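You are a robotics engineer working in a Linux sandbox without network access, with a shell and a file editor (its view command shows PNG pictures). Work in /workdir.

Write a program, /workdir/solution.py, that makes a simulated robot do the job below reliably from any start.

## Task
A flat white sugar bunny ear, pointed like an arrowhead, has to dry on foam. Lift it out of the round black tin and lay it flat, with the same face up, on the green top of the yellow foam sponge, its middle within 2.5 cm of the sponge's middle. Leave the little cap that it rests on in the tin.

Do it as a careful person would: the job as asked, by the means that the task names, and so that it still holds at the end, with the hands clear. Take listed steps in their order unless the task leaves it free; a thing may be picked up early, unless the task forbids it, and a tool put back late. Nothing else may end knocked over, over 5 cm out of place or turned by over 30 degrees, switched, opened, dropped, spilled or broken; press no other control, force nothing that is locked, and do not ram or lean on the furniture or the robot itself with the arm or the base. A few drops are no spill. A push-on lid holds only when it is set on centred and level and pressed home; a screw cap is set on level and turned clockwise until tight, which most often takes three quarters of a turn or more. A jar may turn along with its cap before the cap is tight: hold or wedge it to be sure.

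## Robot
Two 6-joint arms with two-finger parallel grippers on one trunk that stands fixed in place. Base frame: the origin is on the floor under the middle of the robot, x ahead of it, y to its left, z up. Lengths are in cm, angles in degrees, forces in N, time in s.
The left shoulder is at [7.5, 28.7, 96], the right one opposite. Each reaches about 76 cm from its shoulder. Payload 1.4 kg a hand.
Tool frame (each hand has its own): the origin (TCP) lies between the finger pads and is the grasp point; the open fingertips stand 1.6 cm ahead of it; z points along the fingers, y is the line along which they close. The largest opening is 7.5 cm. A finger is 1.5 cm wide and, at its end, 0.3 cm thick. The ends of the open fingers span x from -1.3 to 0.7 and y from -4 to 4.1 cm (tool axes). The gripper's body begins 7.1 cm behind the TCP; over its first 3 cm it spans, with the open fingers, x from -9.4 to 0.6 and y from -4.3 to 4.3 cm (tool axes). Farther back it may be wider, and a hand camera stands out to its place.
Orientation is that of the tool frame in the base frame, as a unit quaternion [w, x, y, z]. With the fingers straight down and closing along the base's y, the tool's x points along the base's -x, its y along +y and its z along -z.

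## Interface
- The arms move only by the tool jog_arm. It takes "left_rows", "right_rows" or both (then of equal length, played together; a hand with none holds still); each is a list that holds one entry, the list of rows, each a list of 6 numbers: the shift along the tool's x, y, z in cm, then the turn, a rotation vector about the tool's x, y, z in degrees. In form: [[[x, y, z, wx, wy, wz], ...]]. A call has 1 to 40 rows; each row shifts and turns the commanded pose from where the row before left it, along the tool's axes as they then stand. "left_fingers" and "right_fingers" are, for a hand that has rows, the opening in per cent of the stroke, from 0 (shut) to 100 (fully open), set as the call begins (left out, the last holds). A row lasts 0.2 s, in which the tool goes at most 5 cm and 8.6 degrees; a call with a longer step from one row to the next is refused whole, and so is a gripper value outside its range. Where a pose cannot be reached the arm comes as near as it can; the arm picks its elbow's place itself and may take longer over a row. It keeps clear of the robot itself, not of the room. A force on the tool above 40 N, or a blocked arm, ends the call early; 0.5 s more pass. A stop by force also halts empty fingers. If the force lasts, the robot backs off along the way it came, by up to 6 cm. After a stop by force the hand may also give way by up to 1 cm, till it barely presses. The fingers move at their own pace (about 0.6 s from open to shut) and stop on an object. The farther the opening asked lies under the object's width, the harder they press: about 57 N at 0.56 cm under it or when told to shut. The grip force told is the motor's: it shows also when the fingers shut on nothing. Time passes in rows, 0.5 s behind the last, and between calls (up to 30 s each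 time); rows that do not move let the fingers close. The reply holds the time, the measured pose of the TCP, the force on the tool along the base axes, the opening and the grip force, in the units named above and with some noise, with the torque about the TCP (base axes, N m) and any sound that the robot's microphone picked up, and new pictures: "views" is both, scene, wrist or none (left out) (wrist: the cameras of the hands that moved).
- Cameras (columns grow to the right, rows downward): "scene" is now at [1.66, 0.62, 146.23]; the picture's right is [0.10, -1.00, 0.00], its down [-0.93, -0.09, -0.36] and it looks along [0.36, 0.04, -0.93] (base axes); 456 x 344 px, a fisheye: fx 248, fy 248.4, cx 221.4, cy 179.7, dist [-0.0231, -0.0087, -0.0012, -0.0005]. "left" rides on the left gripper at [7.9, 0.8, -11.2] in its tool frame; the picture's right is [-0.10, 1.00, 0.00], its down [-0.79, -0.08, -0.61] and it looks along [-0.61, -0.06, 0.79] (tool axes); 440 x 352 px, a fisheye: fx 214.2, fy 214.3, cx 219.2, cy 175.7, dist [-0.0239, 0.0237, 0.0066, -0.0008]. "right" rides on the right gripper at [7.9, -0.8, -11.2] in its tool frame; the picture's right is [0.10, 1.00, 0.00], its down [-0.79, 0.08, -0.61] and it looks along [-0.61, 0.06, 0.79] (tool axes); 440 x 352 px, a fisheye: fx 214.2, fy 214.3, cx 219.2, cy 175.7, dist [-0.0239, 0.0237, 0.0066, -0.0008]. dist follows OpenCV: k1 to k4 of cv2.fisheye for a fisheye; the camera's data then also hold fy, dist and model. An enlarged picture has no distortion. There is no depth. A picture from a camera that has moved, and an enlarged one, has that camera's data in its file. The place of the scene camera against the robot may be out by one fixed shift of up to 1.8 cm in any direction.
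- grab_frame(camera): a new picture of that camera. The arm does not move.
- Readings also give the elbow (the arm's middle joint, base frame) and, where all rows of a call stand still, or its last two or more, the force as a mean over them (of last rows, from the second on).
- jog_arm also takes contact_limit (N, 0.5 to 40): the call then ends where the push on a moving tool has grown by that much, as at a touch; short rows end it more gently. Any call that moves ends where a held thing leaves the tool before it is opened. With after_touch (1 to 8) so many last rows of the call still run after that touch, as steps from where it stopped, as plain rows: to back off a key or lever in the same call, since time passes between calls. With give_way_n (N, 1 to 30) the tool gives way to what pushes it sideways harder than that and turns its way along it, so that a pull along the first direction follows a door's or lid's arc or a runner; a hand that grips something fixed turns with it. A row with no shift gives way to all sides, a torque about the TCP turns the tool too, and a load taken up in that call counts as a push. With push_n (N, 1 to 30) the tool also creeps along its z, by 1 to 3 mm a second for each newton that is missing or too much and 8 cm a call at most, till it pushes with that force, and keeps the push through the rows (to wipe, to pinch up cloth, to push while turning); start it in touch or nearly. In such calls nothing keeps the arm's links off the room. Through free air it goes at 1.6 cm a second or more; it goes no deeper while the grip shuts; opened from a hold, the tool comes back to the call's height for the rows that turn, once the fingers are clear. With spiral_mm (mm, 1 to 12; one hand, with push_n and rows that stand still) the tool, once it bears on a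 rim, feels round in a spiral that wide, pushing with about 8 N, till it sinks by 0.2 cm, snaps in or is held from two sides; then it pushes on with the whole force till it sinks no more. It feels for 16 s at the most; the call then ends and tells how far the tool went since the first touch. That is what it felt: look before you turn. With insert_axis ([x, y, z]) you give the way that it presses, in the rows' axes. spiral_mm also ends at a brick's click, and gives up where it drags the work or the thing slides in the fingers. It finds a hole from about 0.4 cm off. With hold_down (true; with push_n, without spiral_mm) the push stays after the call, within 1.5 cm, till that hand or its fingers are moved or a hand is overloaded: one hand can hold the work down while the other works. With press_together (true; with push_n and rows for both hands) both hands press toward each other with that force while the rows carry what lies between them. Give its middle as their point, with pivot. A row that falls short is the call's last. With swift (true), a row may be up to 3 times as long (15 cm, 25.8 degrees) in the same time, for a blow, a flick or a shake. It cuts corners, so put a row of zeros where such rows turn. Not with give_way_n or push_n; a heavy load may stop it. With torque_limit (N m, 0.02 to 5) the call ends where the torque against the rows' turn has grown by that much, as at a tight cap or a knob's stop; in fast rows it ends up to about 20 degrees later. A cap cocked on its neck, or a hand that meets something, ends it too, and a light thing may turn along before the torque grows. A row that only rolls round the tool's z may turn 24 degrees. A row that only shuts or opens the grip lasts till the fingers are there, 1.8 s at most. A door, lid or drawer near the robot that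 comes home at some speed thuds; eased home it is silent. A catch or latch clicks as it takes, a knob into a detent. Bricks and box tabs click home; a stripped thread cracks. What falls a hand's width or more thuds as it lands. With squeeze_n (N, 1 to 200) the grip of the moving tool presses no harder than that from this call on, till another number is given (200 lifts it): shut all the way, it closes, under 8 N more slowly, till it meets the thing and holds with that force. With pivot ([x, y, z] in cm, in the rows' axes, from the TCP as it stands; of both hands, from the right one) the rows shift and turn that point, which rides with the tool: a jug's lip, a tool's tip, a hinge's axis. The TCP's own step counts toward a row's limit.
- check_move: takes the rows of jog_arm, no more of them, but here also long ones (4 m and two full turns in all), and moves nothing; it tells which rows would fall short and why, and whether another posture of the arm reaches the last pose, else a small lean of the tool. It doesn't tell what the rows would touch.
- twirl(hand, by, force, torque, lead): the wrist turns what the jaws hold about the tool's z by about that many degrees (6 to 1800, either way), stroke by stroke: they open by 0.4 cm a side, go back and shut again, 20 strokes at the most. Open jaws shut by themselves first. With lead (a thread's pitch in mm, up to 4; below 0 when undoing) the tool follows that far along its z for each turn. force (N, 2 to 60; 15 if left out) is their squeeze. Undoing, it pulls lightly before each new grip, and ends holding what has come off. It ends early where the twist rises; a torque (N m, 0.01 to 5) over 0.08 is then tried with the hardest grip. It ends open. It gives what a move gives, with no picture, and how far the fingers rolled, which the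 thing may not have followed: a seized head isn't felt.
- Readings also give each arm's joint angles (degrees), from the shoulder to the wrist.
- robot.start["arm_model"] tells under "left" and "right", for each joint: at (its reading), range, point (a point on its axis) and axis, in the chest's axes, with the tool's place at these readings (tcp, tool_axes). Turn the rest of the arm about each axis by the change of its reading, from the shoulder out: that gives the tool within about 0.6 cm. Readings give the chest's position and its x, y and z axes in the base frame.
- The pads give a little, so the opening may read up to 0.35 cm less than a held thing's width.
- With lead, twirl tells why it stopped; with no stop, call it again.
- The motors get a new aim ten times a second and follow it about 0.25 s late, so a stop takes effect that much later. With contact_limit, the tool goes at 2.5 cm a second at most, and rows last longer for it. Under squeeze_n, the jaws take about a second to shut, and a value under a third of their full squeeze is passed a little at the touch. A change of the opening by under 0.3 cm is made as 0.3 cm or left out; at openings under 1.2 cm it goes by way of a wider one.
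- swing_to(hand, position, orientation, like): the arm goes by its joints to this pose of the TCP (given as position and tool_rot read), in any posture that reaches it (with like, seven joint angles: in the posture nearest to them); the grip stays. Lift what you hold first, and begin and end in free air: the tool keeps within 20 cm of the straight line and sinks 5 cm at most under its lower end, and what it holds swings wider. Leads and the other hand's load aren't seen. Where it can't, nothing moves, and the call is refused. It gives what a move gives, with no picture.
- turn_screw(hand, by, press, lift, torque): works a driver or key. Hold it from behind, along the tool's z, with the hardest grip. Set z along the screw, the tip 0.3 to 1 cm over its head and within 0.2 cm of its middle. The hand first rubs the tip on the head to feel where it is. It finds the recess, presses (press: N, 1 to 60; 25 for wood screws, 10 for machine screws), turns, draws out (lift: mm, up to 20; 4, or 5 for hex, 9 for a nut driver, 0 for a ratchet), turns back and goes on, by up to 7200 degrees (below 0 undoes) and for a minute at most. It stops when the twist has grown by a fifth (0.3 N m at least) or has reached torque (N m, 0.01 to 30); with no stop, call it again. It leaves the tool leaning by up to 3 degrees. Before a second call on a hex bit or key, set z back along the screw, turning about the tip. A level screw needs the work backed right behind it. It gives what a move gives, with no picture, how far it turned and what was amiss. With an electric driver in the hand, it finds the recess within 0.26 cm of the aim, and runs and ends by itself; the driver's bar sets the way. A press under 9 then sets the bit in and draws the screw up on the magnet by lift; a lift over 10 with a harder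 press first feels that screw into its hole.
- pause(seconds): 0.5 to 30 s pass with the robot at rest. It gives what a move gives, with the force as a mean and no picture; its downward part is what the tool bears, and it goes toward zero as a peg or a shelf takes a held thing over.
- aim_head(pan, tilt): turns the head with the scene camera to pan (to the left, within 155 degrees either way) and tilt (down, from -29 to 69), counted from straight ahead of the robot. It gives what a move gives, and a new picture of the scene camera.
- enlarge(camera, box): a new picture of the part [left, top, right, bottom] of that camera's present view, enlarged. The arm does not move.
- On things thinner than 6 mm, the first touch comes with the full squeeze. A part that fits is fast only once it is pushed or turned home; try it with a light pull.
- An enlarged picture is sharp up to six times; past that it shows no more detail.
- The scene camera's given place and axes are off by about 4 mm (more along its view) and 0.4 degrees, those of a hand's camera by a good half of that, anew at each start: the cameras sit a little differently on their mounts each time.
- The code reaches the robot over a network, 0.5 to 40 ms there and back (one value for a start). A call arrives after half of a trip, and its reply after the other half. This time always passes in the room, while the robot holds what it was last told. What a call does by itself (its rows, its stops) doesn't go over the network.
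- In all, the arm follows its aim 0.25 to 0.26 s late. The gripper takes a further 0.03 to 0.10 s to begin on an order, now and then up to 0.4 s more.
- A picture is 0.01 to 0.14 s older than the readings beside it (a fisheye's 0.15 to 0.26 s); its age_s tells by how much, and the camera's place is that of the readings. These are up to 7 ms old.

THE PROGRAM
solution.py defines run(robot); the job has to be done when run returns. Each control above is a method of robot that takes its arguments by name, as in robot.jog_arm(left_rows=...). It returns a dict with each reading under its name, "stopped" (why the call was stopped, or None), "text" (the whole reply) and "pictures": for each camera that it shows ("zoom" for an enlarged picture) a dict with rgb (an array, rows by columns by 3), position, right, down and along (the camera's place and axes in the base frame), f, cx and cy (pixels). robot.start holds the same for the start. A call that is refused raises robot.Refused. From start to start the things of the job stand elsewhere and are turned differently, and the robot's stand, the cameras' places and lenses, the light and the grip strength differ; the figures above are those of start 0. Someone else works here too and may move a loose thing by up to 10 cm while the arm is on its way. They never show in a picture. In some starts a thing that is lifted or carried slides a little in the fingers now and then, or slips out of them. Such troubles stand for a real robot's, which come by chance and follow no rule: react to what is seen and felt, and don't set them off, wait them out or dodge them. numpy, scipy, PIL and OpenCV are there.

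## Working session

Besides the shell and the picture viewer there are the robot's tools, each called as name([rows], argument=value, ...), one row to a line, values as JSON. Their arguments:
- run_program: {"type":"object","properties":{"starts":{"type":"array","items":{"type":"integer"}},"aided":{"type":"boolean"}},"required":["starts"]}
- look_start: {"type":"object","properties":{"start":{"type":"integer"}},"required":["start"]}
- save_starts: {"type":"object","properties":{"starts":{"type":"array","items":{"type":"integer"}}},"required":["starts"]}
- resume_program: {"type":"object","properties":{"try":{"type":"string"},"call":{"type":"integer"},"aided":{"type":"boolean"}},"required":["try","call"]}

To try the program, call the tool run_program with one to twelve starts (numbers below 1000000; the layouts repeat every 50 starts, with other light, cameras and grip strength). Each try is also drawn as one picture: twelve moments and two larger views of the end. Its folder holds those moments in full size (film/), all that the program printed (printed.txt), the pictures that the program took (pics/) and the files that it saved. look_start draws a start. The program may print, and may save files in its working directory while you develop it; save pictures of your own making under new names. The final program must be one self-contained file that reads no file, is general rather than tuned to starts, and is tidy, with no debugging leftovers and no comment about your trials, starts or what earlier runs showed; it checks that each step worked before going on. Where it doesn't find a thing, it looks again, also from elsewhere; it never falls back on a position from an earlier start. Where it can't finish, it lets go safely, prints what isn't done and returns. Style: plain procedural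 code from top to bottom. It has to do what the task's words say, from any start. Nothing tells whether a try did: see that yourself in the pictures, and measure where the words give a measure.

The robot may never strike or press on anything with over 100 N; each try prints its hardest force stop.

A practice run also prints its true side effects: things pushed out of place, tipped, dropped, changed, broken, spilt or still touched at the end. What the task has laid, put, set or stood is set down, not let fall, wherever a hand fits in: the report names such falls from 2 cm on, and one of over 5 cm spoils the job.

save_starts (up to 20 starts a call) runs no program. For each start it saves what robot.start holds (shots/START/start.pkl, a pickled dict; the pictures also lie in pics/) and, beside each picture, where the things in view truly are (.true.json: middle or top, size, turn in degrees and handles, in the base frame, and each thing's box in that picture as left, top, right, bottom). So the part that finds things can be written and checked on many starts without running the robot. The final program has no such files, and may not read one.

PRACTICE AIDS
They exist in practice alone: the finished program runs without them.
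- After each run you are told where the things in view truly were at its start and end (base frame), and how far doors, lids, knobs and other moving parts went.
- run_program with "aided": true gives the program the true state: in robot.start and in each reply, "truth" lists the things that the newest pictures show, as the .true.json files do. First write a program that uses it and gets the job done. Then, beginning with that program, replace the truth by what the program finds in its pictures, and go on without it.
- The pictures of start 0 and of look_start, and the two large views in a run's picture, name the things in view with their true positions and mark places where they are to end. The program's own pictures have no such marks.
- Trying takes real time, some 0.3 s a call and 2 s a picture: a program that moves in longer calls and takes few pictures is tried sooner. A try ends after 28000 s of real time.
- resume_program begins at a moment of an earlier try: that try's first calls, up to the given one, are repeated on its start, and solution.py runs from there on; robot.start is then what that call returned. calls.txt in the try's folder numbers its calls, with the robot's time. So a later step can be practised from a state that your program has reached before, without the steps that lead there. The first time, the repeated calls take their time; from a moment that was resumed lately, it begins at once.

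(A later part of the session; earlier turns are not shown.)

run_program(starts=[615,910,1102,1106,1109,1111,1113,1116,1119,1120,1123,1125])

```text
start 615: the program ran to its end; ended at 359 s after 250 calls; force stops 0; side effects: none; picture: runs/060_start615/film.png
truly, at the start (base frame, cm): sugar bunny ear middle [51.0, -23.6, 77.7], turned 0.0 degrees; sponge middle [55.3, 2.7, 77.6]; cake tin middle [51.0, -23.6, 79.7], turned -90.0 degrees; lid middle [51.0, -23.6, 76.9], turned -90.0 degrees; ramekin middle [67.5, -21.1, 78.3], turned -90.0 degrees
truly, at the end (base frame, cm): sugar bunny ear middle [55.0, 2.8, 79.4], turned 136.0 degrees; sponge middle [55.3, 2.7, 77.6]; cake tin middle [51.4, -23.5, 79.7], turned -91.0 degrees; lid middle [50.8, -23.6, 76.9], turned -92.0 degrees
truly, parts that move: golden syrup bottle flip lid turns from 0 (shut) to 150 (open) degrees: -0 at the start, -0 to -0 on the way, -0 at the end; turntable platter turns from 0 (shut) to 360 (open) degrees: 0 at the start, 0 to 0 on the way, 0 at the end
Dropped at 0.07 [ 51.36 -18.63  86.58]
The fingers did not close on the ear alone.
The right hand stopped early: stopped in row 18 (right hand): the held thing left the tool; the commanded pose is now the measured one
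Done: the ear lies pink face up on the sponge, 0.2 cm from its middle.

start 910: the program ran to its end; ended at 117 s after 86 calls; force stops 0; side effects: ear was dropped, not set down; picture: runs/060_start910/film.png
truly, at the start (base frame, cm): sugar bunny ear middle [51.0, -12.1, 77.7], turned 0.0 degrees; sponge middle [47.8, 10.8, 77.6]; cake tin middle [51.0, -12.1, 79.7], turned -90.0 degrees; lid middle [51.0, -12.1, 76.9], turned -90.0 degrees
truly, at the end (base frame, cm): sugar bunny ear middle [47.6, 10.9, 79.4], turned -22.0 degrees; sponge middle [47.9, 11.5, 77.6]
truly, parts that move: golden syrup bottle flip lid turns from 0 (shut) to 150 (open) degrees: -0 at the start, -0 to -0 on the way, -0 at the end
Dropped at 0.84 [48.74  9.5  87.66]
Done: the ear lies pink face up on the sponge, 0.6 cm from its middle.

start 1102: the program ran to its end; ended at 120 s after 82 calls; force stops 0; side effects: ear was dropped, not set down; picture: runs/060_start1102/film.png
truly, at the start (base frame, cm): sugar bunny ear middle [38.6, -7.0, 77.7], turned 0.0 degrees; sponge middle [40.8, 19.5, 77.6]; cake tin middle [38.6, -7.0, 79.7], turned -90.0 degrees; lid middle [38.6, -7.0, 76.9], turned -90.0 degrees; ramekin middle [55.1, -4.5, 78.3], turned -90.0 degrees; golden syrup bottle flip lid middle [65.6, -10.0, 93.1], turned to -0.0 degrees (shut 0.0, open 150.0); tub lid middle [59.1, 16.5, 76.4], turned -90.0 degrees; golden syrup bottle middle [65.6, -10.0, 84.3], turned -70.0 degrees; plain cupcake in a yellow case middle [66.7, -25.1, 80.2]
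truly, at the end (base frame, cm): sugar bunny ear middle [40.6, 19.5, 79.4], turned -17.0 degrees; sponge middle [40.8, 20.1, 77.6]
truly, parts that move: golden syrup bottle flip lid turns from 0 (shut) to 150 (open) degrees: -0 at the start, -0 to -0 on the way, -0 at the end
Dropped at 0.9 [41.81 22.01 86.91]
Done: the ear lies pink face up on the sponge, 0.5 cm from its middle.

start 1106: the program ran to its end; ended at 160 s after 124 calls; force stops 0; side effects: none; picture: runs/060_start1106/film.png
truly, at the start (base frame, cm): sugar bunny ear middle [56.0, -14.0, 77.7], turned 0.0 degrees; sponge middle [57.0, 14.3, 77.6]; cake tin middle [56.0, -14.0, 79.7], turned -90.0 degrees; lid middle [56.0, -14.0, 76.9], turned -90.0 degrees
truly, at the end (base frame, cm): sugar bunny ear middle [56.8, 14.2, 79.4], turned -22.0 degrees; sponge middle [57.0, 14.3, 77.6]
truly, parts that move: golden syrup bottle flip lid turns from 0 (shut) to 150 (open) degrees: -0 at the start, -0 to -0 on the way, -0 at the end
Dropped at 0.48 [56.8   4.68 87.5 ]
The fingers did not close on the ear alone.
Done: the ear lies pink face up on the sponge, 0.1 cm from its middle.

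start 1109: the program ran to its end; ended at 162 s after 127 calls; force stops 0; side effects: none; picture: runs/060_start1109/film.png
truly, at the start (base frame, cm): sugar bunny ear middle [46.4, -7.0, 77.7], turned 0.0 degrees; sponge middle [45.7, 27.3, 77.6]; tub lid middle [66.9, 16.5, 76.4], turned -90.0 degrees; cake tin middle [46.4, -7.0, 79.7], turned -90.0 degrees; lid middle [46.4, -7.0, 76.9], turned -90.0 degrees
truly, at the end (base frame, cm): sugar bunny ear middle [45.7, 27.0, 79.4], turned -13.0 degrees; sponge middle [45.7, 27.3, 77.6]
truly, parts that move: golden syrup bottle flip lid turns from 0 (shut) to 150 (open) degrees: -0 at the start, -0 to -0 on the way, -0 at the end
Dropped at 0.65 [45.68 19.22 86.41]
The fingers did not close on the ear alone.
Done: the ear lies pink face up on the sponge, 0.2 cm from its middle.

start 1111: the program ran to its end; ended at 279 s after 183 calls; force stops 0; side effects: none; picture: runs/060_start1111/film.png
truly, at the start (base frame, cm): sugar bunny ear middle [41.8, -7.0, 77.7], turned 0.0 degrees; sponge middle [50.9, 24.8, 77.6]; cake tin middle [41.8, -7.0, 79.7], turned -90.0 degrees; tub lid middle [62.3, 16.5, 76.4], turned -90.0 degrees; lid middle [41.8, -7.0, 76.9], turned -90.0 degrees; ramekin middle [58.3, -4.5, 78.3], turned -90.0 degrees
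truly, at the end (base frame, cm): sugar bunny ear middle [50.6, 24.5, 79.4], turned 138.0 degrees; sponge middle [50.8, 24.6, 77.6]
truly, parts that move: golden syrup bottle flip lid turns from 0 (shut) to 150 (open) degrees: -0 at the start, -0 to -0 on the way, -0 at the end
Dropped at 0.34 [46.34  8.84 86.67]
The fingers did not close on the ear alone.
Done: the ear lies pink face up on the sponge, 0.1 cm from its middle.

start 1113: the program ran to its end; ended at 208 s after 154 calls; force stops 0; side effects: none; picture: runs/060_start1113/film.png
truly, at the start (base frame, cm): sugar bunny ear middle [51.0, -12.5, 77.7], turned 0.0 degrees; sponge middle [53.7, 3.6, 77.6]; cake tin middle [51.0, -12.5, 79.7], turned -90.0 degrees
truly, at the end (base frame, cm): sugar bunny ear middle [53.8, 4.0, 79.4], turned 51.0 degrees; sponge middle [53.7, 3.6, 77.6]
truly, parts that move: golden syrup bottle flip lid turns from 0 (shut) to 150 (open) degrees: -0 at the start, -0 to -0 on the way, -0 at the end
Dropped at 0.14 [52.16 -5.73 86.76]
The fingers did not close on the ear alone.
The right hand stopped early: stopped in row 7 (right hand): the held thing left the tool; the commanded pose is now the measured one
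Done: the ear lies pink face up on the sponge, 0.6 cm from its middle.

start 1116: the program ran to its end; ended at 164 s after 116 calls; force stops 0; side effects: none; picture: runs/060_start1116/film.png
truly, at the start (base frame, cm): sugar bunny ear middle [46.0, -15.7, 77.7], turned 0.0 degrees; sponge middle [38.4, 2.1, 77.6]; cake tin middle [46.0, -15.7, 79.7], turned -90.0 degrees; ramekin middle [62.5, -13.2, 78.3], turned -90.0 degrees
truly, at the end (base frame, cm): sugar bunny ear middle [38.4, 2.1, 79.4], turned -136.0 degrees; sponge middle [38.4, 2.1, 77.6]; cake tin middle [46.0, -15.7, 79.7], turned -90.0 degrees; lid middle [45.6, -15.7, 76.9], turned -91.0 degrees
truly, parts that move: golden syrup bottle flip lid turns from 0 (shut) to 150 (open) degrees: -0 at the start, -0 to -0 on the way, -0 at the end; turntable platter turns from 0 (shut) to 360 (open) degrees: 0 at the start, 0 to 0 on the way, 0 at the end
Dropped at 0.22 [ 42.74 -10.36  86.  ]
Done: the ear lies pink face up on the sponge, 0.0 cm from its middle.

start 1119: the program ran to its end; ended at 122 s after 92 calls; force stops 0; side effects: none; picture: runs/060_start1119/film.png
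truly, at the start (base frame, cm): sugar bunny ear middle [51.0, -14.6, 77.7], turned 0.0 degrees; sponge middle [47.9, 21.7, 77.6]; cake tin middle [51.0, -14.6, 79.7], turned -90.0 degrees; lid middle [51.0, -14.6, 76.9], turned -90.0 degrees
truly, at the end (base frame, cm): sugar bunny ear middle [47.8, 21.6, 79.4], turned -4.0 degrees; sponge middle [47.9, 21.7, 77.6]; cake tin middle [51.0, -14.6, 79.7], turned -90.0 degrees; lid middle [50.5, -14.6, 76.9], turned -92.0 degrees
truly, parts that move: golden syrup bottle flip lid turns from 0 (shut) to 150 (open) degrees: -0 at the start, -0 to -0 on the way, -0 at the end
Dropped at 0.85 [49.18 18.46 87.48]
Done: the ear lies pink face up on the sponge, 0.1 cm from its middle.

start 1120: the program ran to its end; ended at 244 s after 185 calls; force stops 0; side effects: none; picture: runs/060_start1120/film.png
truly, at the start (base frame, cm): sugar bunny ear middle [56.0, -17.3, 77.7], turned 0.0 degrees; sponge middle [54.7, 14.7, 77.6]
truly, at the end (base frame, cm): sponge middle [54.7, 14.7, 77.6]; cake tin middle [55.8, -17.7, 79.7], turned -88.0 degrees
truly, parts that move: golden syrup bottle flip lid turns from 0 (shut) to 150 (open) degrees: -0 at the start, -0 to -0 on the way, -0 at the end
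Dropped at 0.15 [ 55.81 -10.48  87.09]
Neither hand can get at the ear.
Neither hand can get at the ear.
Neither hand can get at the ear.
Neither hand can get at the ear.
The fingers did not close on the ear alone.
The right hand stopped early: stopped in row 6 (right hand): the held thing left the tool; the commanded pose is now the measured one
The fingers did not close on the ear alone.
Not done: the ear has not been laid face up on the middle of the sponge.

start 1123: the program ran to its end; ended at 243 s after 162 calls; force stops 0; side effects: none; picture: runs/060_start1123/film.png
truly, at the start (base frame, cm): sugar bunny ear middle [51.0, -4.1, 77.7], turned 0.0 degrees; sponge middle [58.4, 12.4, 77.6]; cake tin middle [51.0, -4.1, 79.7], turned -90.0 degrees; lid middle [51.0, -4.1, 76.9], turned -90.0 degrees; ramekin middle [67.5, -1.6, 78.3], turned -90.0 degrees
truly, at the end (base frame, cm): sugar bunny ear middle [58.5, 12.6, 79.4], turned -38.0 degrees; sponge middle [58.3, 12.3, 77.6]
truly, parts that move: golden syrup bottle flip lid turns from 0 (shut) to 150 (open) degrees: -0 at the start, -0 to -0 on the way, -0 at the end
Dropped at 0.21 [53.08  4.59 87.3 ]
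The fingers did not close on the ear alone.
Done: the ear lies pink face up on the sponge, 0.7 cm from its middle.

start 1125: the program ran to its end; ended at 115 s after 92 calls; force stops 0; side effects: none; picture: runs/060_start1125/film.png
truly, at the start (base frame, cm): sugar bunny ear middle [40.0, -12.0, 77.7], turned 0.0 degrees; sponge middle [35.5, 9.0, 77.6]; cake tin middle [40.0, -12.0, 79.7], turned -90.0 degrees; lid middle [40.0, -12.0, 76.9], turned -90.0 degrees; ramekin middle [56.5, -9.5, 78.3], turned -90.0 degrees; golden syrup bottle flip lid middle [67.0, -15.0, 93.1], turned to -0.0 degrees (shut 0.0, open 150.0); tub lid middle [60.5, 11.5, 76.4], turned -90.0 degrees; golden syrup bottle middle [67.0, -15.0, 84.3], turned -70.0 degrees
truly, at the end (base frame, cm): sugar bunny ear middle [35.3, 8.8, 79.4], turned 72.0 degrees; sponge middle [35.5, 9.0, 77.6]; cake tin middle [40.0, -12.0, 79.7], turned -90.0 degrees; lid middle [39.7, -12.0, 76.9], turned -91.0 degrees
truly, parts that move: golden syrup bottle flip lid turns from 0 (shut) to 150 (open) degrees: -0 at the start, -0 to -0 on the way, -0 at the end
Dropped at 0.21 [38.41 -3.17 86.98]
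Done: the ear lies pink face up on the sponge, 0.2 cm from its middle.
```

```bash
cd /workdir; cp dev/main.py dev/main_v9.py; grep -v '# DBG' dev/main.py > solution.py; python -c "import solution"; awk 'length>120' solution.py | wc -l; wc -l solution.py; grep -n "#" solution.py | grep -v -- "-----" | cut -c1-170; grep -n "open(\|pickle\|truth\|imread\|imwrite\|start[0-9]\|trial" solution.py; sed -n '/^def set_down/,$p' solution.py
```

```text
0
1054 solution.py
14:# The things of the job.
21:EAR_RIM = (1.735, 1.045, 0.17)      # outlines: half length, half width, height above the underside
24:# How far each part of the ear's pose may stray from the guess, per pixel of misfit.
29:# The gripper and the arm; points are in tool axes.
31:DEEP, SHALLOW = 0.55, 0.0           # how far the fingertips aim past the ear: in the air, on a flat top
32:TIP = np.array([0.6, 0.0, 1.62])    # midway between the fingertips' corners on the camera's side
33:TIP_SPAN = 8.36                     # over the open fingers' backs, 0.8 cm behind their ends
34:HAND_BALLS = np.array(                # the hand as balls (x, y, z, radius), the camera first
555:        hand['aim'] = hand['read']      # the command is not where it was thought to be, so start from the hand
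617:    if tilt < 0:    # leant backward, the far corners are the lowest
854:        if height < 1.4:    # a stretched arm overshoots small sideways steps
860:    if seen is None and ear[2] < CAP_TOP_Z - 0.5:    # the height is not sure, so go on down to the hard top
865:        if hand['width'] > width + 0.05:    # the fingertips bear too hard on the top to slide over it
867:    if not (1.8 < hand['width'] < 2.4 or 2.9 < hand['width'] < 3.7):    # its sides or its ends, but not the cap
1011:        spot, face_down = relay, False      # turning it over needs a square grip, so first bring it into the open
203:        def misses(trial):
204:            gaps = np.sum((project(pic, outline(trial, shape)) - edges) * normals, 1)
205:            return np.r_[gaps[found], (trial - first) / leeway]
def set_down(robot, hand, goal):
    """Sink in ever shorter steps and let the ear go just short of the goal; pressing would shove the sponge."""
    nudge(robot, hand, np.r_[goal[:2], min(goal[2] + 2, true_pose(hand)[0][2])])
    for _ in range(8):
        tip = true_pose(hand)[0]
        gap = tip[2] - goal[2]
        if gap < 0.55 or not holding(hand) or not nudge(robot, hand, tip - max(0.4 * gap, 0.25) * UP):
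            break
    if not holding(hand) or true_pose(hand)[0][2] > goal[2] + 1.5:
        rise(robot, hand)
        return False
    set_fingers(robot, hand, hand['width'] + 1.6)
    return True


def lay(robot, hand, scene, spot, rim, grasp_tilt):
    """Carry the ear to the spot and set it down there; False if that did not work."""
    low = False
    for _ in range(10):
        cost, way = best_lay(lay_options(hand, spot, scene), grasp_tilt)
        if cost == np.inf:
            return False
        _, place, yaw, tilt = way
        axes = tool_axes(yaw, tilt)
        about = rim @ axes.T
        goal = place - [*about.mean(0)[:2], min(about[:, 2].min() - EAR_THICKNESS / 2, 0)]
        there = (move if low else travel)(
            robot, hand, above(hand, goal, axes, goal[2] + 2.5 if low else CARRY_Z), axes, 2.5)
        if not holding(hand):
            return False
        if spot is not scene['sponge']:
            locate_hand(robot, hand, scene)
        elif follow_sponge(robot, hand, scene, low):
            there = False
        if there and low:
            return set_down(robot, hand, goal)
        low = there
        if not there:
            rise(robot, hand)
    return False


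def put_back(robot, hand, tip, axes):
    """Return the held ear to the pose that it was taken from."""
    if true_pose(hand)[0][2] > RIM_Z + 1.5:
        travel(robot, hand, above(hand, tip, axes, CARRY_Z), axes, 2.5)
    move(robot, hand, above(hand, tip, axes, tip[2] + 2.5), axes, 2.0)
    set_down(robot, hand, tip)


def move_ear(robot, hands, scene):
    """Take the ear one move toward lying pink face up on the sponge; True if it was set down."""
    hand, spot = plan(hands, scene)
    if hand is None:
        print('Neither hand can get at the ear.')
        return False
    other = hands[1] if hand is hands[0] else hands[0]
    way = approach(robot, hand, scene, spot) if locate_fingertips(robot, hand) else None
    hand['tried'].append((scene['ear'], true_pose(hand)[1]))
    if way is None:
        return False
    ear, turn, tilt = way
    relay, face_down = relay_spot(hands, scene), not scene['pink_up'] and scene['depth'] != DEEP
    if face_down and (abs(np.sin(turn)) > 0.6 or tilt < 0) and relay is not None and apart(relay, ear) > 3:
        spot, face_down = relay, False      # turning it over needs a square grip, so first bring it into the open
    if face_down:
        locate_fingertips(robot, other)
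    rim = pinch(robot, hand, ear, ear[3] + turn, tilt, scene['depth'], LYING)
    taken_from = true_pose(hand)
    if rim is not None and lift(robot, hand):
        taken = turn_over(robot, hand, other, rim, tilt) if face_down else None
        if taken is not None:
            hand, rim, tilt, spot = other, taken, TAKER_TILT, scene['sponge']
        for place in (spot, relay if spot is scene['sponge'] else scene['sponge']):
            if place is not None and holding(hand) and lay(robot, hand, scene, place, rim, tilt):
                return True
    if rim is not None and holding(hand):
        print('The ear cannot be carried on and is put back.')
        put_back(robot, hand, *taken_from)
    set_fingers(robot, hand, 4.7)
    return False


def pink_face_up(robot, hands, scene):
    """Whether the pink face is up, as it was in the tin; a hand looks closely if the head does not see it."""
    hand, spot = (None, None) if scene['pink_up'] else plan(hands, scene)
    if hand is not None:
        approach(robot, hand, scene, spot)
        park(robot, hand)
    return scene['pink_up']


def run(robot):
    hands = [new_hand(robot.start, name) for name in ('left', 'right')]
    laid = False
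    for attempts_left in range(8, -1, -1):
        scene = survey(robot, hands)
        if scene is None:
            print('Not done: the ear, the tin or the sponge could not be found.')
            return
        off_middle = apart(scene['ear'], scene['sponge'])
        if laid and off_middle < 1.9 and pink_face_up(robot, hands, scene):
            print('Done: the ear lies pink face up on the sponge, %.1f cm from its middle.' % off_middle)
            if scene['cap'] is None:
                print('Not confirmed: the cap could not be seen in the tin.')
            return
        laid = attempts_left > 0 and move_ear(robot, hands, scene)
    print('Not done: the ear has not been laid face up on the middle of the sponge.')
```

```bash
cd /workdir; ls; wc -l solution.py; diff <(grep -v '# DBG' dev/main.py) solution.py && echo same
```

```text
dev
pics
runs
shots
solution.py
start0
1054 solution.py
same
```

```bash
cd /workdir; sed -n 1,380p solution.py
```

```text
"""Lift the sugar bunny ear off its cap in the tin and lay it on the sponge.

Lengths are in cm.  Places are given in the frame of the scene camera's map of
the table top; each hand finds its true pose in that map with its own camera.
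The ear's pose is the middle of its underside (x, y, z), then its yaw, nose-up
pitch and roll in radians.
"""
import cv2
import numpy as np
from scipy.ndimage import map_coordinates
from scipy.optimize import least_squares
from scipy.spatial.transform import Rotation

# The things of the job.
TABLE_Z = 76.0
RIM_Z, TIN_FLOOR_Z, CAP_TOP_Z = TABLE_Z + 7.5, TABLE_Z + 0.4, TABLE_Z + 1.5
TIN_RADIUS, TIN_WALL = 10.4, 0.6
SPONGE_SIZE, SPONGE_TOP_Z = np.array([9.0, 6.0]), TABLE_Z + 3.2
CAP_RADIUS, EAR_THICKNESS = 1.35, 0.4
EAR_TAPER = 0.295
EAR_RIM = (1.735, 1.045, 0.17)      # outlines: half length, half width, height above the underside
PINK_INSET = (1.23, 0.737, 0.4)

# How far each part of the ear's pose may stray from the guess, per pixel of misfit.
FAR_OFF = np.array([9, 9, 0.01, 3, 0.01, 0.01])
LYING = np.array([9, 9, 30, 3, 0.008, 0.008])
HELD = np.array([9, 9, 30, 3, 0.1, 0.1])

# The gripper and the arm; points are in tool axes.
STROKE, FINGER_WIDTH, SQUEEZE = 7.5, 1.5, 4.0
DEEP, SHALLOW = 0.55, 0.0           # how far the fingertips aim past the ear: in the air, on a flat top
TIP = np.array([0.6, 0.0, 1.62])    # midway between the fingertips' corners on the camera's side
TIP_SPAN = 8.36                     # over the open fingers' backs, 0.8 cm behind their ends
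HAND_BALLS = np.array(                # the hand as balls (x, y, z, radius), the camera first
    [(8.6, 0, -12.2, 2.1), (5.0, 0, -12.5, 1.2), (2.0, 0, -12.5, 1.2), (-4.4, 0, -12, 3.3)]
    + [(x, side * y, z, radius) for side in (-1, 1) for x, y, z, radius in (
        (-0.2, 2.2, 0.2, 0.7), (-1.0, 2.4, -2.3, 1.4), (-3.3, 2.6, -3.3, 1.2), (-1.3, 3.2, -5.8, 2.1),
        (-4.8, 3.2, -5.8, 2.1), (-8.3, 3.2, -6.6, 2.1), (-0.9, 2.8, -8.6, 1.6))])
WRIST, WRIST_LINK, UPPER_ARM, FOREARM = np.array([-4.4, 0, -16.67]), 7.37, 26.4, 25.2
BEND_LIMIT, ROLL_LIMIT = 102, 118

UP, FARTHEST_X = np.array([0.0, 0.0, 1.0]), 78
CARRY_Z, TAKER_TILT = RIM_Z + 3.5, np.radians(25)
MAP_CORNER, MAP_SHAPE, MAP_STEP = np.array([14.0, -56.0]), (600, 930), 0.12


# ---------------------------------------------------------------- cameras

def camera_axes(pic):
    return np.array([pic['right'], pic['down'], pic['along']])


def stretch(pic, angle):
    return 1 + sum(k * angle ** (2 * i + 2) for i, k in enumerate(pic['dist']))


def project(pic, points):
    """Pixel columns and rows of points in space."""
    x, y, z = np.moveaxis((np.asarray(points) - pic['position']) @ camera_axes(pic).T, -1, 0)
    if 'dist' in pic:
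        radius = np.maximum(np.hypot(x, y), 1e-9)
        angle = np.minimum(np.arctan2(radius, z), 1.5)
        scale = angle * stretch(pic, angle) / radius
    else:
        scale = 1 / np.maximum(z, 1e-3)
    return np.stack([pic['cx'] + pic['f'] * x * scale,
                     pic['cy'] + pic.get('fy', pic['f']) * y * scale], -1)


def on_level(pic, pixels, z):
    """Where the rays of pixels meet the level z."""
    flat = (np.asarray(pixels, float) - [pic['cx'], pic['cy']]) / [pic['f'], pic.get('fy', pic['f'])]
    if 'dist' in pic:
        radius = np.maximum(np.linalg.norm(flat, axis=-1, keepdims=True), 1e-9)
        flat *= np.tan(np.minimum(radius / stretch(pic, radius), 1.5)) / radius
    rays = np.concatenate([flat, np.ones_like(flat[..., :1])], -1) @ camera_axes(pic)
    return pic['position'] + rays * (z - pic['position'][2]) / np.minimum(rays[..., 2:], -1e-3)


def sample(pic, points):
    """The picture's colours at a grid of points in space; black outside the picture."""
    pixels = np.clip(project(pic, points), -9, 9999).astype(np.float32)
    return cv2.remap(pic['rgb'], pixels[..., 0], pixels[..., 1], cv2.INTER_CUBIC)


def map_points(cells, z):
    xy = MAP_CORNER + MAP_STEP * np.asarray(cells, float)
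    return np.concatenate([xy, np.full_like(xy[..., :1], z)], -1)


def map_grid(z):
    return map_points(np.stack(np.meshgrid(*map(np.arange, MAP_SHAPE)), -1), z)


def top_view(pics, z):
    """The pictures laid together on the level z, as seen from straight above."""
    points = map_grid(z)
    view, best = np.zeros(points.shape, np.uint8), np.zeros(points.shape[:2])
    for pic in pics:
        pixels = project(pic, points)
        inside = np.minimum(pixels, np.array(pic['rgb'].shape[1::-1]) - 1 - pixels).min(-1) - 1
        view[inside > best] = sample(pic, points)[inside > best]
        best = np.maximum(best, inside)
    return view


def enlarge_at(robot, camera, lens, point, half):
    """An enlarged picture about a point; lens is the camera's whole view as it now stands."""
    size = np.array(lens['rgb'].shape[1::-1])
    middle = np.clip(np.round(project(lens, point)), half, size - half)
    box = [int(v) for v in (*(middle - half), *(middle + half))]
    return robot.enlarge(camera=camera, box=box)['pictures']['zoom']


# ---------------------------------------------------------------- finding the ear

def heading(yaw):
    return np.array([np.cos(yaw), np.sin(yaw), 0.0])


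def turn_by(vector):
    return cv2.Rodrigues(np.array(vector, float))[0]


def apart(a, b):
    """The level distance between places."""
    return np.linalg.norm(a[..., :2] - b[..., :2], axis=-1)


def outline(pose, shape):
    """Points round the ear's rim or its pink inset."""
    length, width, height = shape
    t = np.linspace(0, 2 * np.pi, 72, endpoint=False)
    points = np.c_[length * np.cos(t), width * np.sin(t) * (1 - EAR_TAPER * np.cos(t)), 0 * t + height]
    return pose[:3] + Rotation.from_euler('ZYX', pose[3:] * [1, -1, 1]).apply(points)


def egg_guesses(pic, mask, shape, level):
    """Poses on a level that lay the shape over blobs of about its size, each with the blob's size."""
    mask = cv2.morphologyEx(mask.astype(np.uint8), cv2.MORPH_OPEN, np.ones((2, 2)))
    for contour in cv2.findContours(mask, cv2.RETR_LIST, cv2.CHAIN_APPROX_NONE)[0]:
        if len(contour) < 16:
            continue
        edge = on_level(pic, contour[:, 0], level + shape[2])
        origin = edge.mean(0)
        ring = (edge - origin)[:, :2].astype(np.float32)
        area = cv2.contourArea(ring)
        size = np.sqrt(area / (np.pi * shape[0] * shape[1]))
        if not 0.62 < size < 1.55 or area < 0.85 * cv2.contourArea(cv2.convexHull(ring)):
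            continue
        centre, _, angle = cv2.fitEllipse(ring)
        for yaw in np.radians(angle + np.array([90, 270])):
            middle = origin + [*centre, 0] + shape[0] * EAR_TAPER / 4 * heading(yaw)
            yield np.array([*middle[:2], level, yaw, 0, 0]), size


def pinkness(pic):
    rgb = cv2.GaussianBlur(pic['rgb'].astype(np.float32), (0, 0), 0.7)
    return (rgb[..., 0] - rgb[..., 1:].mean(-1)) / (rgb[..., 0] + 5)


def whiteness(pic):
    return np.log(cv2.GaussianBlur(pic['rgb'][..., 2].astype(np.float32), (0, 0), 0.7) + 15)


def read_off(image, pixels):
    return map_coordinates(image, [pixels[..., 1], pixels[..., 0]], order=1, mode='nearest', output=float)


def inset_edges(pic, pink, lines):
    """Where each line across the inset's outline turns from pink to white, and whether it does."""
    profile = read_off(pink, lines)
    inner = profile[:, :8].mean(1)
    outer = np.minimum(np.median(profile[:, -12:], 1), profile[:, -12:].min(1) + 0.03)
    step = np.argmax(profile < ((inner + outer) / 2)[:, None], 1) - 0.5
    green = read_off(pic['rgb'][..., 1], lines)
    return step, (inner - outer > 0.05) & (outer < 0.27) & (green[:, 24:32].mean(1) > green[:, 9:17].mean(1))


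def rim_edges(white, lines):
    """Where each line across the ear's rim darkens most sharply, and whether that is an edge."""
    profile = read_off(white, lines)
    fall = profile[:, :-8] - profile[:, 8:]
    return fall.argmax(1) + 4, fall.max(1) > 0.3


def fit_outline(pic, image, shape, pose, leeway):
    """Fit the rim or the inset, each part of pose held by its leeway; gives a 0..1 score and the pose."""
    first = pose
    for _ in range(6):
        pixels = project(pic, outline(pose, shape))
        along = np.roll(pixels, -1, 0) - np.roll(pixels, 1, 0)
        normals = along[:, ::-1] * [1, -1] / np.maximum(np.linalg.norm(along, axis=1), 1e-6)[:, None]
        normals *= np.sign(np.sum(normals * (pixels - pixels.mean(0))))
        extent = np.sqrt(cv2.contourArea(pixels.astype(np.float32)))
        stride = normals * max(0.0043 * extent, 0.35 if shape is EAR_RIM else 0)
        lines = pixels[:, None] + np.arange(-20, 21)[:, None] * stride[:, None]
        steps, found = rim_edges(image, lines) if shape is EAR_RIM else inset_edges(pic, image, lines)
        edges = pixels + (steps[:, None] - 20) * stride
        if found.sum() < 20:
            return 0, pose

        def misses(trial):
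            gaps = np.sum((project(pic, outline(trial, shape)) - edges) * normals, 1)
            return np.r_[gaps[found], (trial - first) / leeway]
        pose = least_squares(misses, pose, loss='soft_l1', f_scale=0.7, xtol=1e-5).x
    cm_per_pixel = np.linalg.norm(pose[:3] - pic['position']) / pic['f']
    near = max(0.7, (0.04 if shape is EAR_RIM else 0.025) / cm_per_pixel)
    return np.sum(np.abs(misses(pose)[:-6]) < near) / len(found), pose


def fit_ear(pic, shape, level, leeway):
    """The best fit of the ear's white rim or of its pink inset near a level: (score, pose)."""
    if shape is EAR_RIM:
        image = whiteness(pic)
        masks = (image > np.log(least) for least in (120, 90, 160, 65, 200, 235, 50))
    else:
        image, lit = pinkness(pic), pic['rgb'][..., 1:].min(-1) > 20
        masks = ((image > least) & lit for least in (0.2, 0.15, 0.25, 0.11, 0.3, 0.08))
    best_score, best = 0, None
    for mask in masks:
        for pose, size in egg_guesses(pic, mask, shape, level):
            if leeway is not FAR_OFF:
                pose[:3] = pic['position'] + (pose[:3] - pic['position']) / size
            score, pose = fit_outline(pic, image, shape, pose, leeway)
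            if score > best_score and pose[0] < FARTHEST_X and abs(pose[2] - level) < 4:
                best_score, best = score, pose
        if best_score > 0.85:
            break
    return best_score, best


def shows_pink(pic, ear):
    """Whether the ear's upper face turns pinker along most of the inset's outline; glare leaves only a trace."""
    pink, inset = pinkness(pic), outline(ear, PINK_INSET)
    middle = inset.mean(0)
    inner, border = (project(pic, middle + (inset - middle) * k) for k in (0.8, 1.15))
    glare = np.median(read_off(pic['rgb'].min(-1), border)) > 252
    return np.median(read_off(pink, inner) - read_off(pink, border)) > (0.01 if glare else 0.035)


# ---------------------------------------------------------------- finding the rest

def greenness(pics, z):
    view = cv2.GaussianBlur(top_view(pics, z), (0, 0), 1.5).astype(np.float32)
    return (view[..., 1] - np.maximum(view[..., 0], view[..., 2])) / (view[..., 1] + 10)


def find_sponge(pics):
    """The middle of the sponge's green top and the yaw of its long side, or None."""
    green = greenness(pics, SPONGE_TOP_Z)
    best, best_miss = None, 2.5
    for least in (0.12, 0.18, 0.24):
        mask = cv2.morphologyEx((green > least).astype(np.uint8), cv2.MORPH_OPEN, np.ones((5, 5)))
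        for contour in cv2.findContours(mask, cv2.RETR_EXTERNAL, cv2.CHAIN_APPROX_SIMPLE)[0]:
            centre, sides, angle = cv2.minAreaRect(contour)
            miss = np.abs(np.sort(sides)[::-1] * MAP_STEP - SPONGE_SIZE).sum()
            if miss < best_miss and cv2.contourArea(cv2.convexHull(contour)) > 0.8 * np.prod(sides):
                yaw = np.radians(angle + 90 * (sides[0] < sides[1]))
                best, best_miss = np.r_[map_points(centre, SPONGE_TOP_Z), yaw], miss
    return best


def find_tin(pics):
    """The middle of the tin's rim, or None: a circle of edges round a plain inside."""
    shade = np.log(cv2.GaussianBlur(top_view(pics, RIM_Z)[..., 0].astype(np.float32), (0, 0), 1.0) + 10)
    dx, dy = cv2.Sobel(shade, -1, 1, 0) / 8, cv2.Sobel(shade, -1, 0, 1) / 8
    strength = dx ** 2 + dy ** 2 + 0.01 ** 2
    x, y = np.meshgrid(*[np.arange(-92, 93) * MAP_STEP] * 2)
    ring = np.abs(np.hypot(x, y) - TIN_RADIUS + 0.15) < 0.25
    disc = np.hypot(x, y) < TIN_RADIUS - 1
    angle = 2 * np.arctan2(y, x)
    edged = (cv2.filter2D((dx ** 2 - dy ** 2) / strength, -1, ring * np.cos(angle) / ring.sum())
             + cv2.filter2D(2 * dx * dy / strength, -1, ring * np.sin(angle) / ring.sum()))
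    plain = cv2.filter2D((strength < 0.02 ** 2).astype(np.float32), -1, disc / disc.sum())
    near = map_grid(RIM_Z)[..., 0] < FARTHEST_X - TIN_RADIUS
    _, score, _, cell = cv2.minMaxLoc(edged * plain * near)
    return map_points(cell, RIM_Z) if score > 0.3 else None


def find_cap(pics, tin):
    """The middle of the green cap's top in the tin, or None."""
    level = CAP_TOP_Z - 0.3
    green = (greenness(pics, level) > 0.12) & (apart(map_grid(level), tin) < TIN_RADIUS - 0.3)
    patch = cv2.dilate(green.astype(np.uint8), np.ones((19, 19)))
    count, labels = cv2.connectedComponents(patch)
    if count < 2:
        return None
    cells = np.argwhere(green & (labels == np.bincount(labels[green]).argmax()))[:, ::-1]
    centre, _ = cv2.minEnclosingCircle(cells.astype(np.float32))
    return map_points(centre, CAP_TOP_Z) if len(cells) * MAP_STEP ** 2 > 3 else None


def bare_spots(view):
    """Places where the table is bare for some way round: reddish grain and nothing green or pale."""
    red, green, blue = np.moveaxis(cv2.GaussianBlur(view.astype(np.float32), (0, 0), 3), -1, 0)
    grain = red > 1.35 * green + 3
    if not grain.any():
        return []
    other = (green > 1.15 * red + 3) | (blue > 2.2 * np.median(blue[grain]))
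    reach = cv2.getStructuringElement(cv2.MORPH_ELLIPSE, (75, 75))
    table = cv2.morphologyEx(grain.astype(np.uint8), cv2.MORPH_CLOSE, reach)
    bare = cv2.erode(table * ~other, reach)
    return map_grid(TABLE_Z)[::16, ::16][bare[::16, ::16] > 0]


def grain_marks(view):
    points, marks = cv2.SIFT_create(contrastThreshold=0.01).detectAndCompute(view[..., 0].copy(), None)
    return np.array([point.pt for point in points]), marks


# ---------------------------------------------------------------- knowing where a hand is

def tool_axes(yaw, tilt, cant=0):
    """Fingers closing across the heading yaw, leant from straight down: forward by tilt, sideways by cant."""
    (cy, ct), (sy, st) = np.cos([yaw, tilt]), np.sin([yaw, tilt])
    axes = np.array([[-cy * ct, -sy, cy * st], [-sy * ct, cy, sy * st], [-st, 0, -ct]])
    return turn_by(cant * heading(yaw)) @ axes


def read_pose(reply, name):
    w, x, y, z = reply[name + '_tool_rot']
    return np.array(reply[name + '_position'], float), Rotation.from_quat([x, y, z, w]).as_matrix()


def new_hand(start, name):
    """What is known of a hand; 'shift' and 'twist' at its wrist lead from its read pose to its true one."""
    position, axes = read_pose(start, name)
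    lens = start['pictures'][name]
    pivot, shoulder = np.array(start['arm_model'][name]['point'][:2]) + start['chest position']
    return {'name': name, 'side': 1 if name == 'left' else -1,
            'pivot': np.array([*pivot[:2], shoulder[2]]), 'shoulder_out': apart(pivot, shoulder),
            'read': (position, axes), 'aim': (position, axes), 'width': STROKE, 'tried': [],
            'shift': np.zeros(3), 'twist': np.zeros(3), 'frame': np.eye(3), 'tip': TIP, 'tip_seen': False,
            'lens': lens, 'eye': axes.T @ (lens['position'] - position), 'eye_axes': camera_axes(lens) @ axes}


def bearing(hand, point):
    return np.arctan2(*(point - hand['pivot'])[1::-1])


def wrist_roll(hand, wrist, axes):
    across = heading(bearing(hand, wrist) + np.pi / 2) @ axes
    return np.arctan2(across[0], across[1])


def twist_at(hand, wrist, axes):
    """The twist as a turn in tool axes; it arises before the last joint, so it does not roll with the tool."""
    return turn_by(hand['twist'] @ turn_by([0, 0, wrist_roll(hand, wrist, axes)]))


def true_pose(hand):
    """The place of the fingertips and the tool's axes, in the frame that the hand works in."""
    position, axes = hand['read']
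    wrist = position + axes @ WRIST + hand['shift']
    axes = axes @ twist_at(hand, wrist, axes)
    return (wrist + axes @ (hand['tip'] - WRIST)) @ hand['frame'], hand['frame'].T @ axes


def pose_to_read(hand, tip, axes):
    tip, axes = hand['frame'] @ tip, hand['frame'] @ axes
    wrist = tip + axes @ (WRIST - hand['tip'])
    rough = axes @ twist_at(hand, wrist, axes).T
    axes = axes @ twist_at(hand, wrist, rough).T
    return wrist - hand['shift'] - axes @ WRIST, axes


def placed(hand, pic):
    """A hand camera's picture with the camera's true place and axes."""
    tip, axes = true_pose(hand)
    right, down, along = hand['eye_axes'] @ axes.T
    return dict(pic, position=tip + axes @ (hand['eye'] - hand['tip']), right=right, down=down, along=along)


def take_in(hand, pic):
    """Update the hand's read pose from its picture, whose data are finer than the readings."""
    axes = Rotation.from_matrix(camera_axes(pic).T @ hand['eye_axes']).as_matrix()
    hand['read'] = pic['position'] - axes @ hand['eye'], axes
    return placed(hand, pic)
```

run_program(starts=[30,31,32,33,34,35,36,37,38,39], aided=false)

```text
start 30: the program ran to its end; ended at 69 s after 49 calls; force stops 0; side effects: none; picture: runs/061_start30/film.png
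truly, at the start (base frame, cm): sugar bunny ear middle [51.0, -18.6, 77.7], turned 0.0 degrees; sponge middle [57.6, -1.2, 77.6]; cake tin middle [51.0, -18.6, 79.7], turned -90.0 degrees; ramekin middle [67.5, -16.1, 78.3], turned -90.0 degrees
truly, at the end (base frame, cm): sugar bunny ear middle [57.4, -1.1, 79.4], turned -74.0 degrees; sponge middle [57.6, -1.2, 77.6]; cake tin middle [51.0, -18.6, 79.7], turned -90.0 degrees; lid middle [50.5, -18.6, 76.9], turned -91.0 degrees
truly, parts that move: golden syrup bottle flip lid turns from 0 (shut) to 150 (open) degrees: -0 at the start, -0 to -0 on the way, -0 at the end
Done: the ear lies pink face up on the sponge, 0.1 cm from its middle.

start 31: the program ran to its end; ended at 66 s after 49 calls; force stops 0; side effects: none; picture: runs/061_start31/film.png
truly, at the start (base frame, cm): sugar bunny ear middle [51.0, -16.4, 77.7], turned 0.0 degrees; sponge middle [59.8, 14.2, 77.6]; cake tin middle [51.0, -16.4, 79.7], turned -90.0 degrees
truly, at the end (base frame, cm): sugar bunny ear middle [59.7, 14.3, 79.4], turned -48.0 degrees; sponge middle [59.7, 14.1, 77.6]; cake tin middle [51.0, -16.4, 79.7], turned -90.0 degrees; lid middle [50.4, -16.5, 76.9], turned -91.0 degrees
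truly, parts that move: golden syrup bottle flip lid turns from 0 (shut) to 150 (open) degrees: -0 at the start, -0 to -0 on the way, -0 at the end
Done: the ear lies pink face up on the sponge, 0.5 cm from its middle.

start 32: the program ran to its end; ended at 67 s after 50 calls; force stops 0; side effects: none; picture: runs/061_start32/film.png
truly, at the start (base frame, cm): sugar bunny ear middle [51.0, -15.8, 77.7], turned 0.0 degrees; sponge middle [58.2, 17.9, 77.6]; cake tin middle [51.0, -15.8, 79.7], turned -90.0 degrees; lid middle [51.0, -15.8, 76.9], turned -90.0 degrees
truly, at the end (base frame, cm): sugar bunny ear middle [58.1, 18.0, 79.4], turned -47.0 degrees; sponge middle [58.1, 17.8, 77.6]; cake tin middle [51.0, -15.8, 79.7], turned -90.0 degrees
truly, parts that move: golden syrup bottle flip lid turns from 0 (shut) to 150 (open) degrees: -0 at the start, -0 to -0 on the way, -0 at the end
Done: the ear lies pink face up on the sponge, 0.5 cm from its middle.

start 33: the program ran to its end; ended at 70 s after 49 calls; force stops 0; side effects: none; picture: runs/061_start33/film.png
truly, at the start (base frame, cm): sugar bunny ear middle [51.0, -3.7, 77.7], turned 0.0 degrees; sponge middle [59.3, 28.2, 77.6]; cake tin middle [51.0, -3.7, 79.7], turned -90.0 degrees; lid middle [51.0, -3.7, 76.9], turned -90.0 degrees
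truly, at the end (base frame, cm): sugar bunny ear middle [59.2, 28.0, 79.4], turned 87.0 degrees; sponge middle [59.3, 28.2, 77.6]
truly, parts that move: golden syrup bottle flip lid turns from 0 (shut) to 150 (open) degrees: -0 at the start, -0 to -0 on the way, -0 at the end
Done: the ear lies pink face up on the sponge, 0.3 cm from its middle.

start 34: the program ran to its end; ended at 66 s after 50 calls; force stops 0; side effects: none; picture: runs/061_start34/film.png
truly, at the start (base frame, cm): sugar bunny ear middle [48.2, -17.0, 77.7], turned 0.0 degrees; sponge middle [55.2, 6.7, 77.6]; cake tin middle [48.2, -17.0, 79.7], turned -90.0 degrees; lid middle [48.2, -17.0, 76.9], turned -90.0 degrees
truly, at the end (base frame, cm): sugar bunny ear middle [55.2, 6.6, 79.4], turned -53.0 degrees; sponge middle [55.2, 6.7, 77.6]; cake tin middle [48.2, -17.0, 79.7], turned -90.0 degrees; lid middle [47.7, -17.1, 76.9], turned -92.0 degrees
truly, parts that move: golden syrup bottle flip lid turns from 0 (shut) to 150 (open) degrees: -0 at the start, -0 to -0 on the way, -0 at the end
Done: the ear lies pink face up on the sponge, 0.3 cm from its middle.

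start 35: the program ran to its end; ended at 72 s after 50 calls; force stops 0; side effects: none; picture: runs/061_start35/film.png
truly, at the start (base frame, cm): sugar bunny ear middle [42.9, -12.0, 77.7], turned 0.0 degrees; sponge middle [38.0, 22.0, 77.6]; cake tin middle [42.9, -12.0, 79.7], turned -90.0 degrees; lid middle [42.9, -12.0, 76.9], turned -90.0 degrees; tub lid middle [63.4, 11.5, 76.4], turned -90.0 degrees
truly, at the end (base frame, cm): sugar bunny ear middle [37.9, 22.0, 79.4], turned -31.0 degrees; sponge middle [38.0, 21.9, 77.6]; cake tin middle [42.9, -12.0, 79.7], turned -90.0 degrees; lid middle [42.3, -12.1, 76.9], turned -93.0 degrees
truly, parts that move: golden syrup bottle flip lid turns from 0 (shut) to 150 (open) degrees: -0 at the start, -0 to -0 on the way, -0 at the end
Done: the ear lies pink face up on the sponge, 0.1 cm from its middle.

start 36: the program ran to its end; ended at 115 s after 90 calls; force stops 0; side effects: ear was dropped, not set down; picture: runs/061_start36/film.png
truly, at the start (base frame, cm): sugar bunny ear middle [51.0, -7.1, 77.7], turned 0.0 degrees; sponge middle [44.5, 24.9, 77.6]; cake tin middle [51.0, -7.1, 79.7], turned -90.0 degrees; lid middle [51.0, -7.1, 76.9], turned -90.0 degrees
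truly, at the end (base frame, cm): sugar bunny ear middle [44.2, 25.0, 79.4], turned -7.0 degrees; sponge middle [44.3, 24.9, 77.6]
truly, parts that move: golden syrup bottle flip lid turns from 0 (shut) to 150 (open) degrees: -0 at the start, -0 to -0 on the way, -0 at the end
The left hand stopped early: stopped in row 23 (left hand): the held thing left the tool; the commanded pose is now the measured one
Done: the ear lies pink face up on the sponge, 0.3 cm from its middle.

start 37: the program ran to its end; ended at 66 s after 49 calls; force stops 0; side effects: none; picture: runs/061_start37/film.png
truly, at the start (base frame, cm): sugar bunny ear middle [52.5, -12.0, 77.7], turned 0.0 degrees; sponge middle [46.2, 15.1, 77.6]; cake tin middle [52.5, -12.0, 79.7], turned -90.0 degrees; lid middle [52.5, -12.0, 76.9], turned -90.0 degrees
truly, at the end (base frame, cm): sugar bunny ear middle [46.2, 15.2, 79.4], turned -42.0 degrees; sponge middle [46.2, 15.1, 77.6]
truly, parts that move: golden syrup bottle flip lid turns from 0 (shut) to 150 (open) degrees: -0 at the start, -0 to -0 on the way, -0 at the end
Done: the ear lies pink face up on the sponge, 0.3 cm from its middle.

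start 38: the program ran to its end; ended at 67 s after 50 calls; force stops 0; side effects: none; picture: runs/061_start38/film.png
truly, at the start (base frame, cm): sugar bunny ear middle [46.0, -9.4, 77.7], turned 0.0 degrees; sponge middle [47.6, 12.1, 77.6]; cake tin middle [46.0, -9.4, 79.7], turned -90.0 degrees; lid middle [46.0, -9.4, 76.9], turned -90.0 degrees; tub lid middle [66.5, 14.1, 76.4], turned -90.0 degrees
truly, at the end (base frame, cm): sugar bunny ear middle [47.6, 12.3, 79.4], turned -58.0 degrees; sponge middle [47.5, 12.1, 77.6]; candy eye middle [64.8, 49.2, 76.5], turned -90.0 degrees; plastic plate middle [65.5, 49.0, 77.0], turned -94.0 degrees; candy eye middle [65.5, 47.0, 76.5], turned -90.0 degrees
truly, parts that move: golden syrup bottle flip lid turns from 0 (shut) to 150 (open) degrees: -0 at the start, -0 to -0 on the way, -0 at the end
Done: the ear lies pink face up on the sponge, 0.3 cm from its middle.

start 39: the program ran to its end; ended at 71 s after 53 calls; force stops 0; side effects: none; picture: runs/061_start39/film.png
truly, at the start (base frame, cm): sugar bunny ear middle [51.0, -21.3, 77.7], turned 0.0 degrees; sponge middle [58.9, 10.7, 77.6]; cake tin middle [51.0, -21.3, 79.7], turned -90.0 degrees; lid middle [51.0, -21.3, 76.9], turned -90.0 degrees
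truly, at the end (base frame, cm): sugar bunny ear middle [58.7, 11.0, 79.4], turned -47.0 degrees; sponge middle [58.8, 10.7, 77.6]; cake tin middle [51.0, -21.3, 79.7], turned -90.0 degrees; lid middle [50.5, -21.3, 76.9], turned -91.0 degrees
truly, parts that move: golden syrup bottle flip lid turns from 0 (shut) to 150 (open) degrees: -0 at the start, -0 to -0 on the way, -0 at the end
Done: the ear lies pink face up on the sponge, 0.5 cm from its middle.
```

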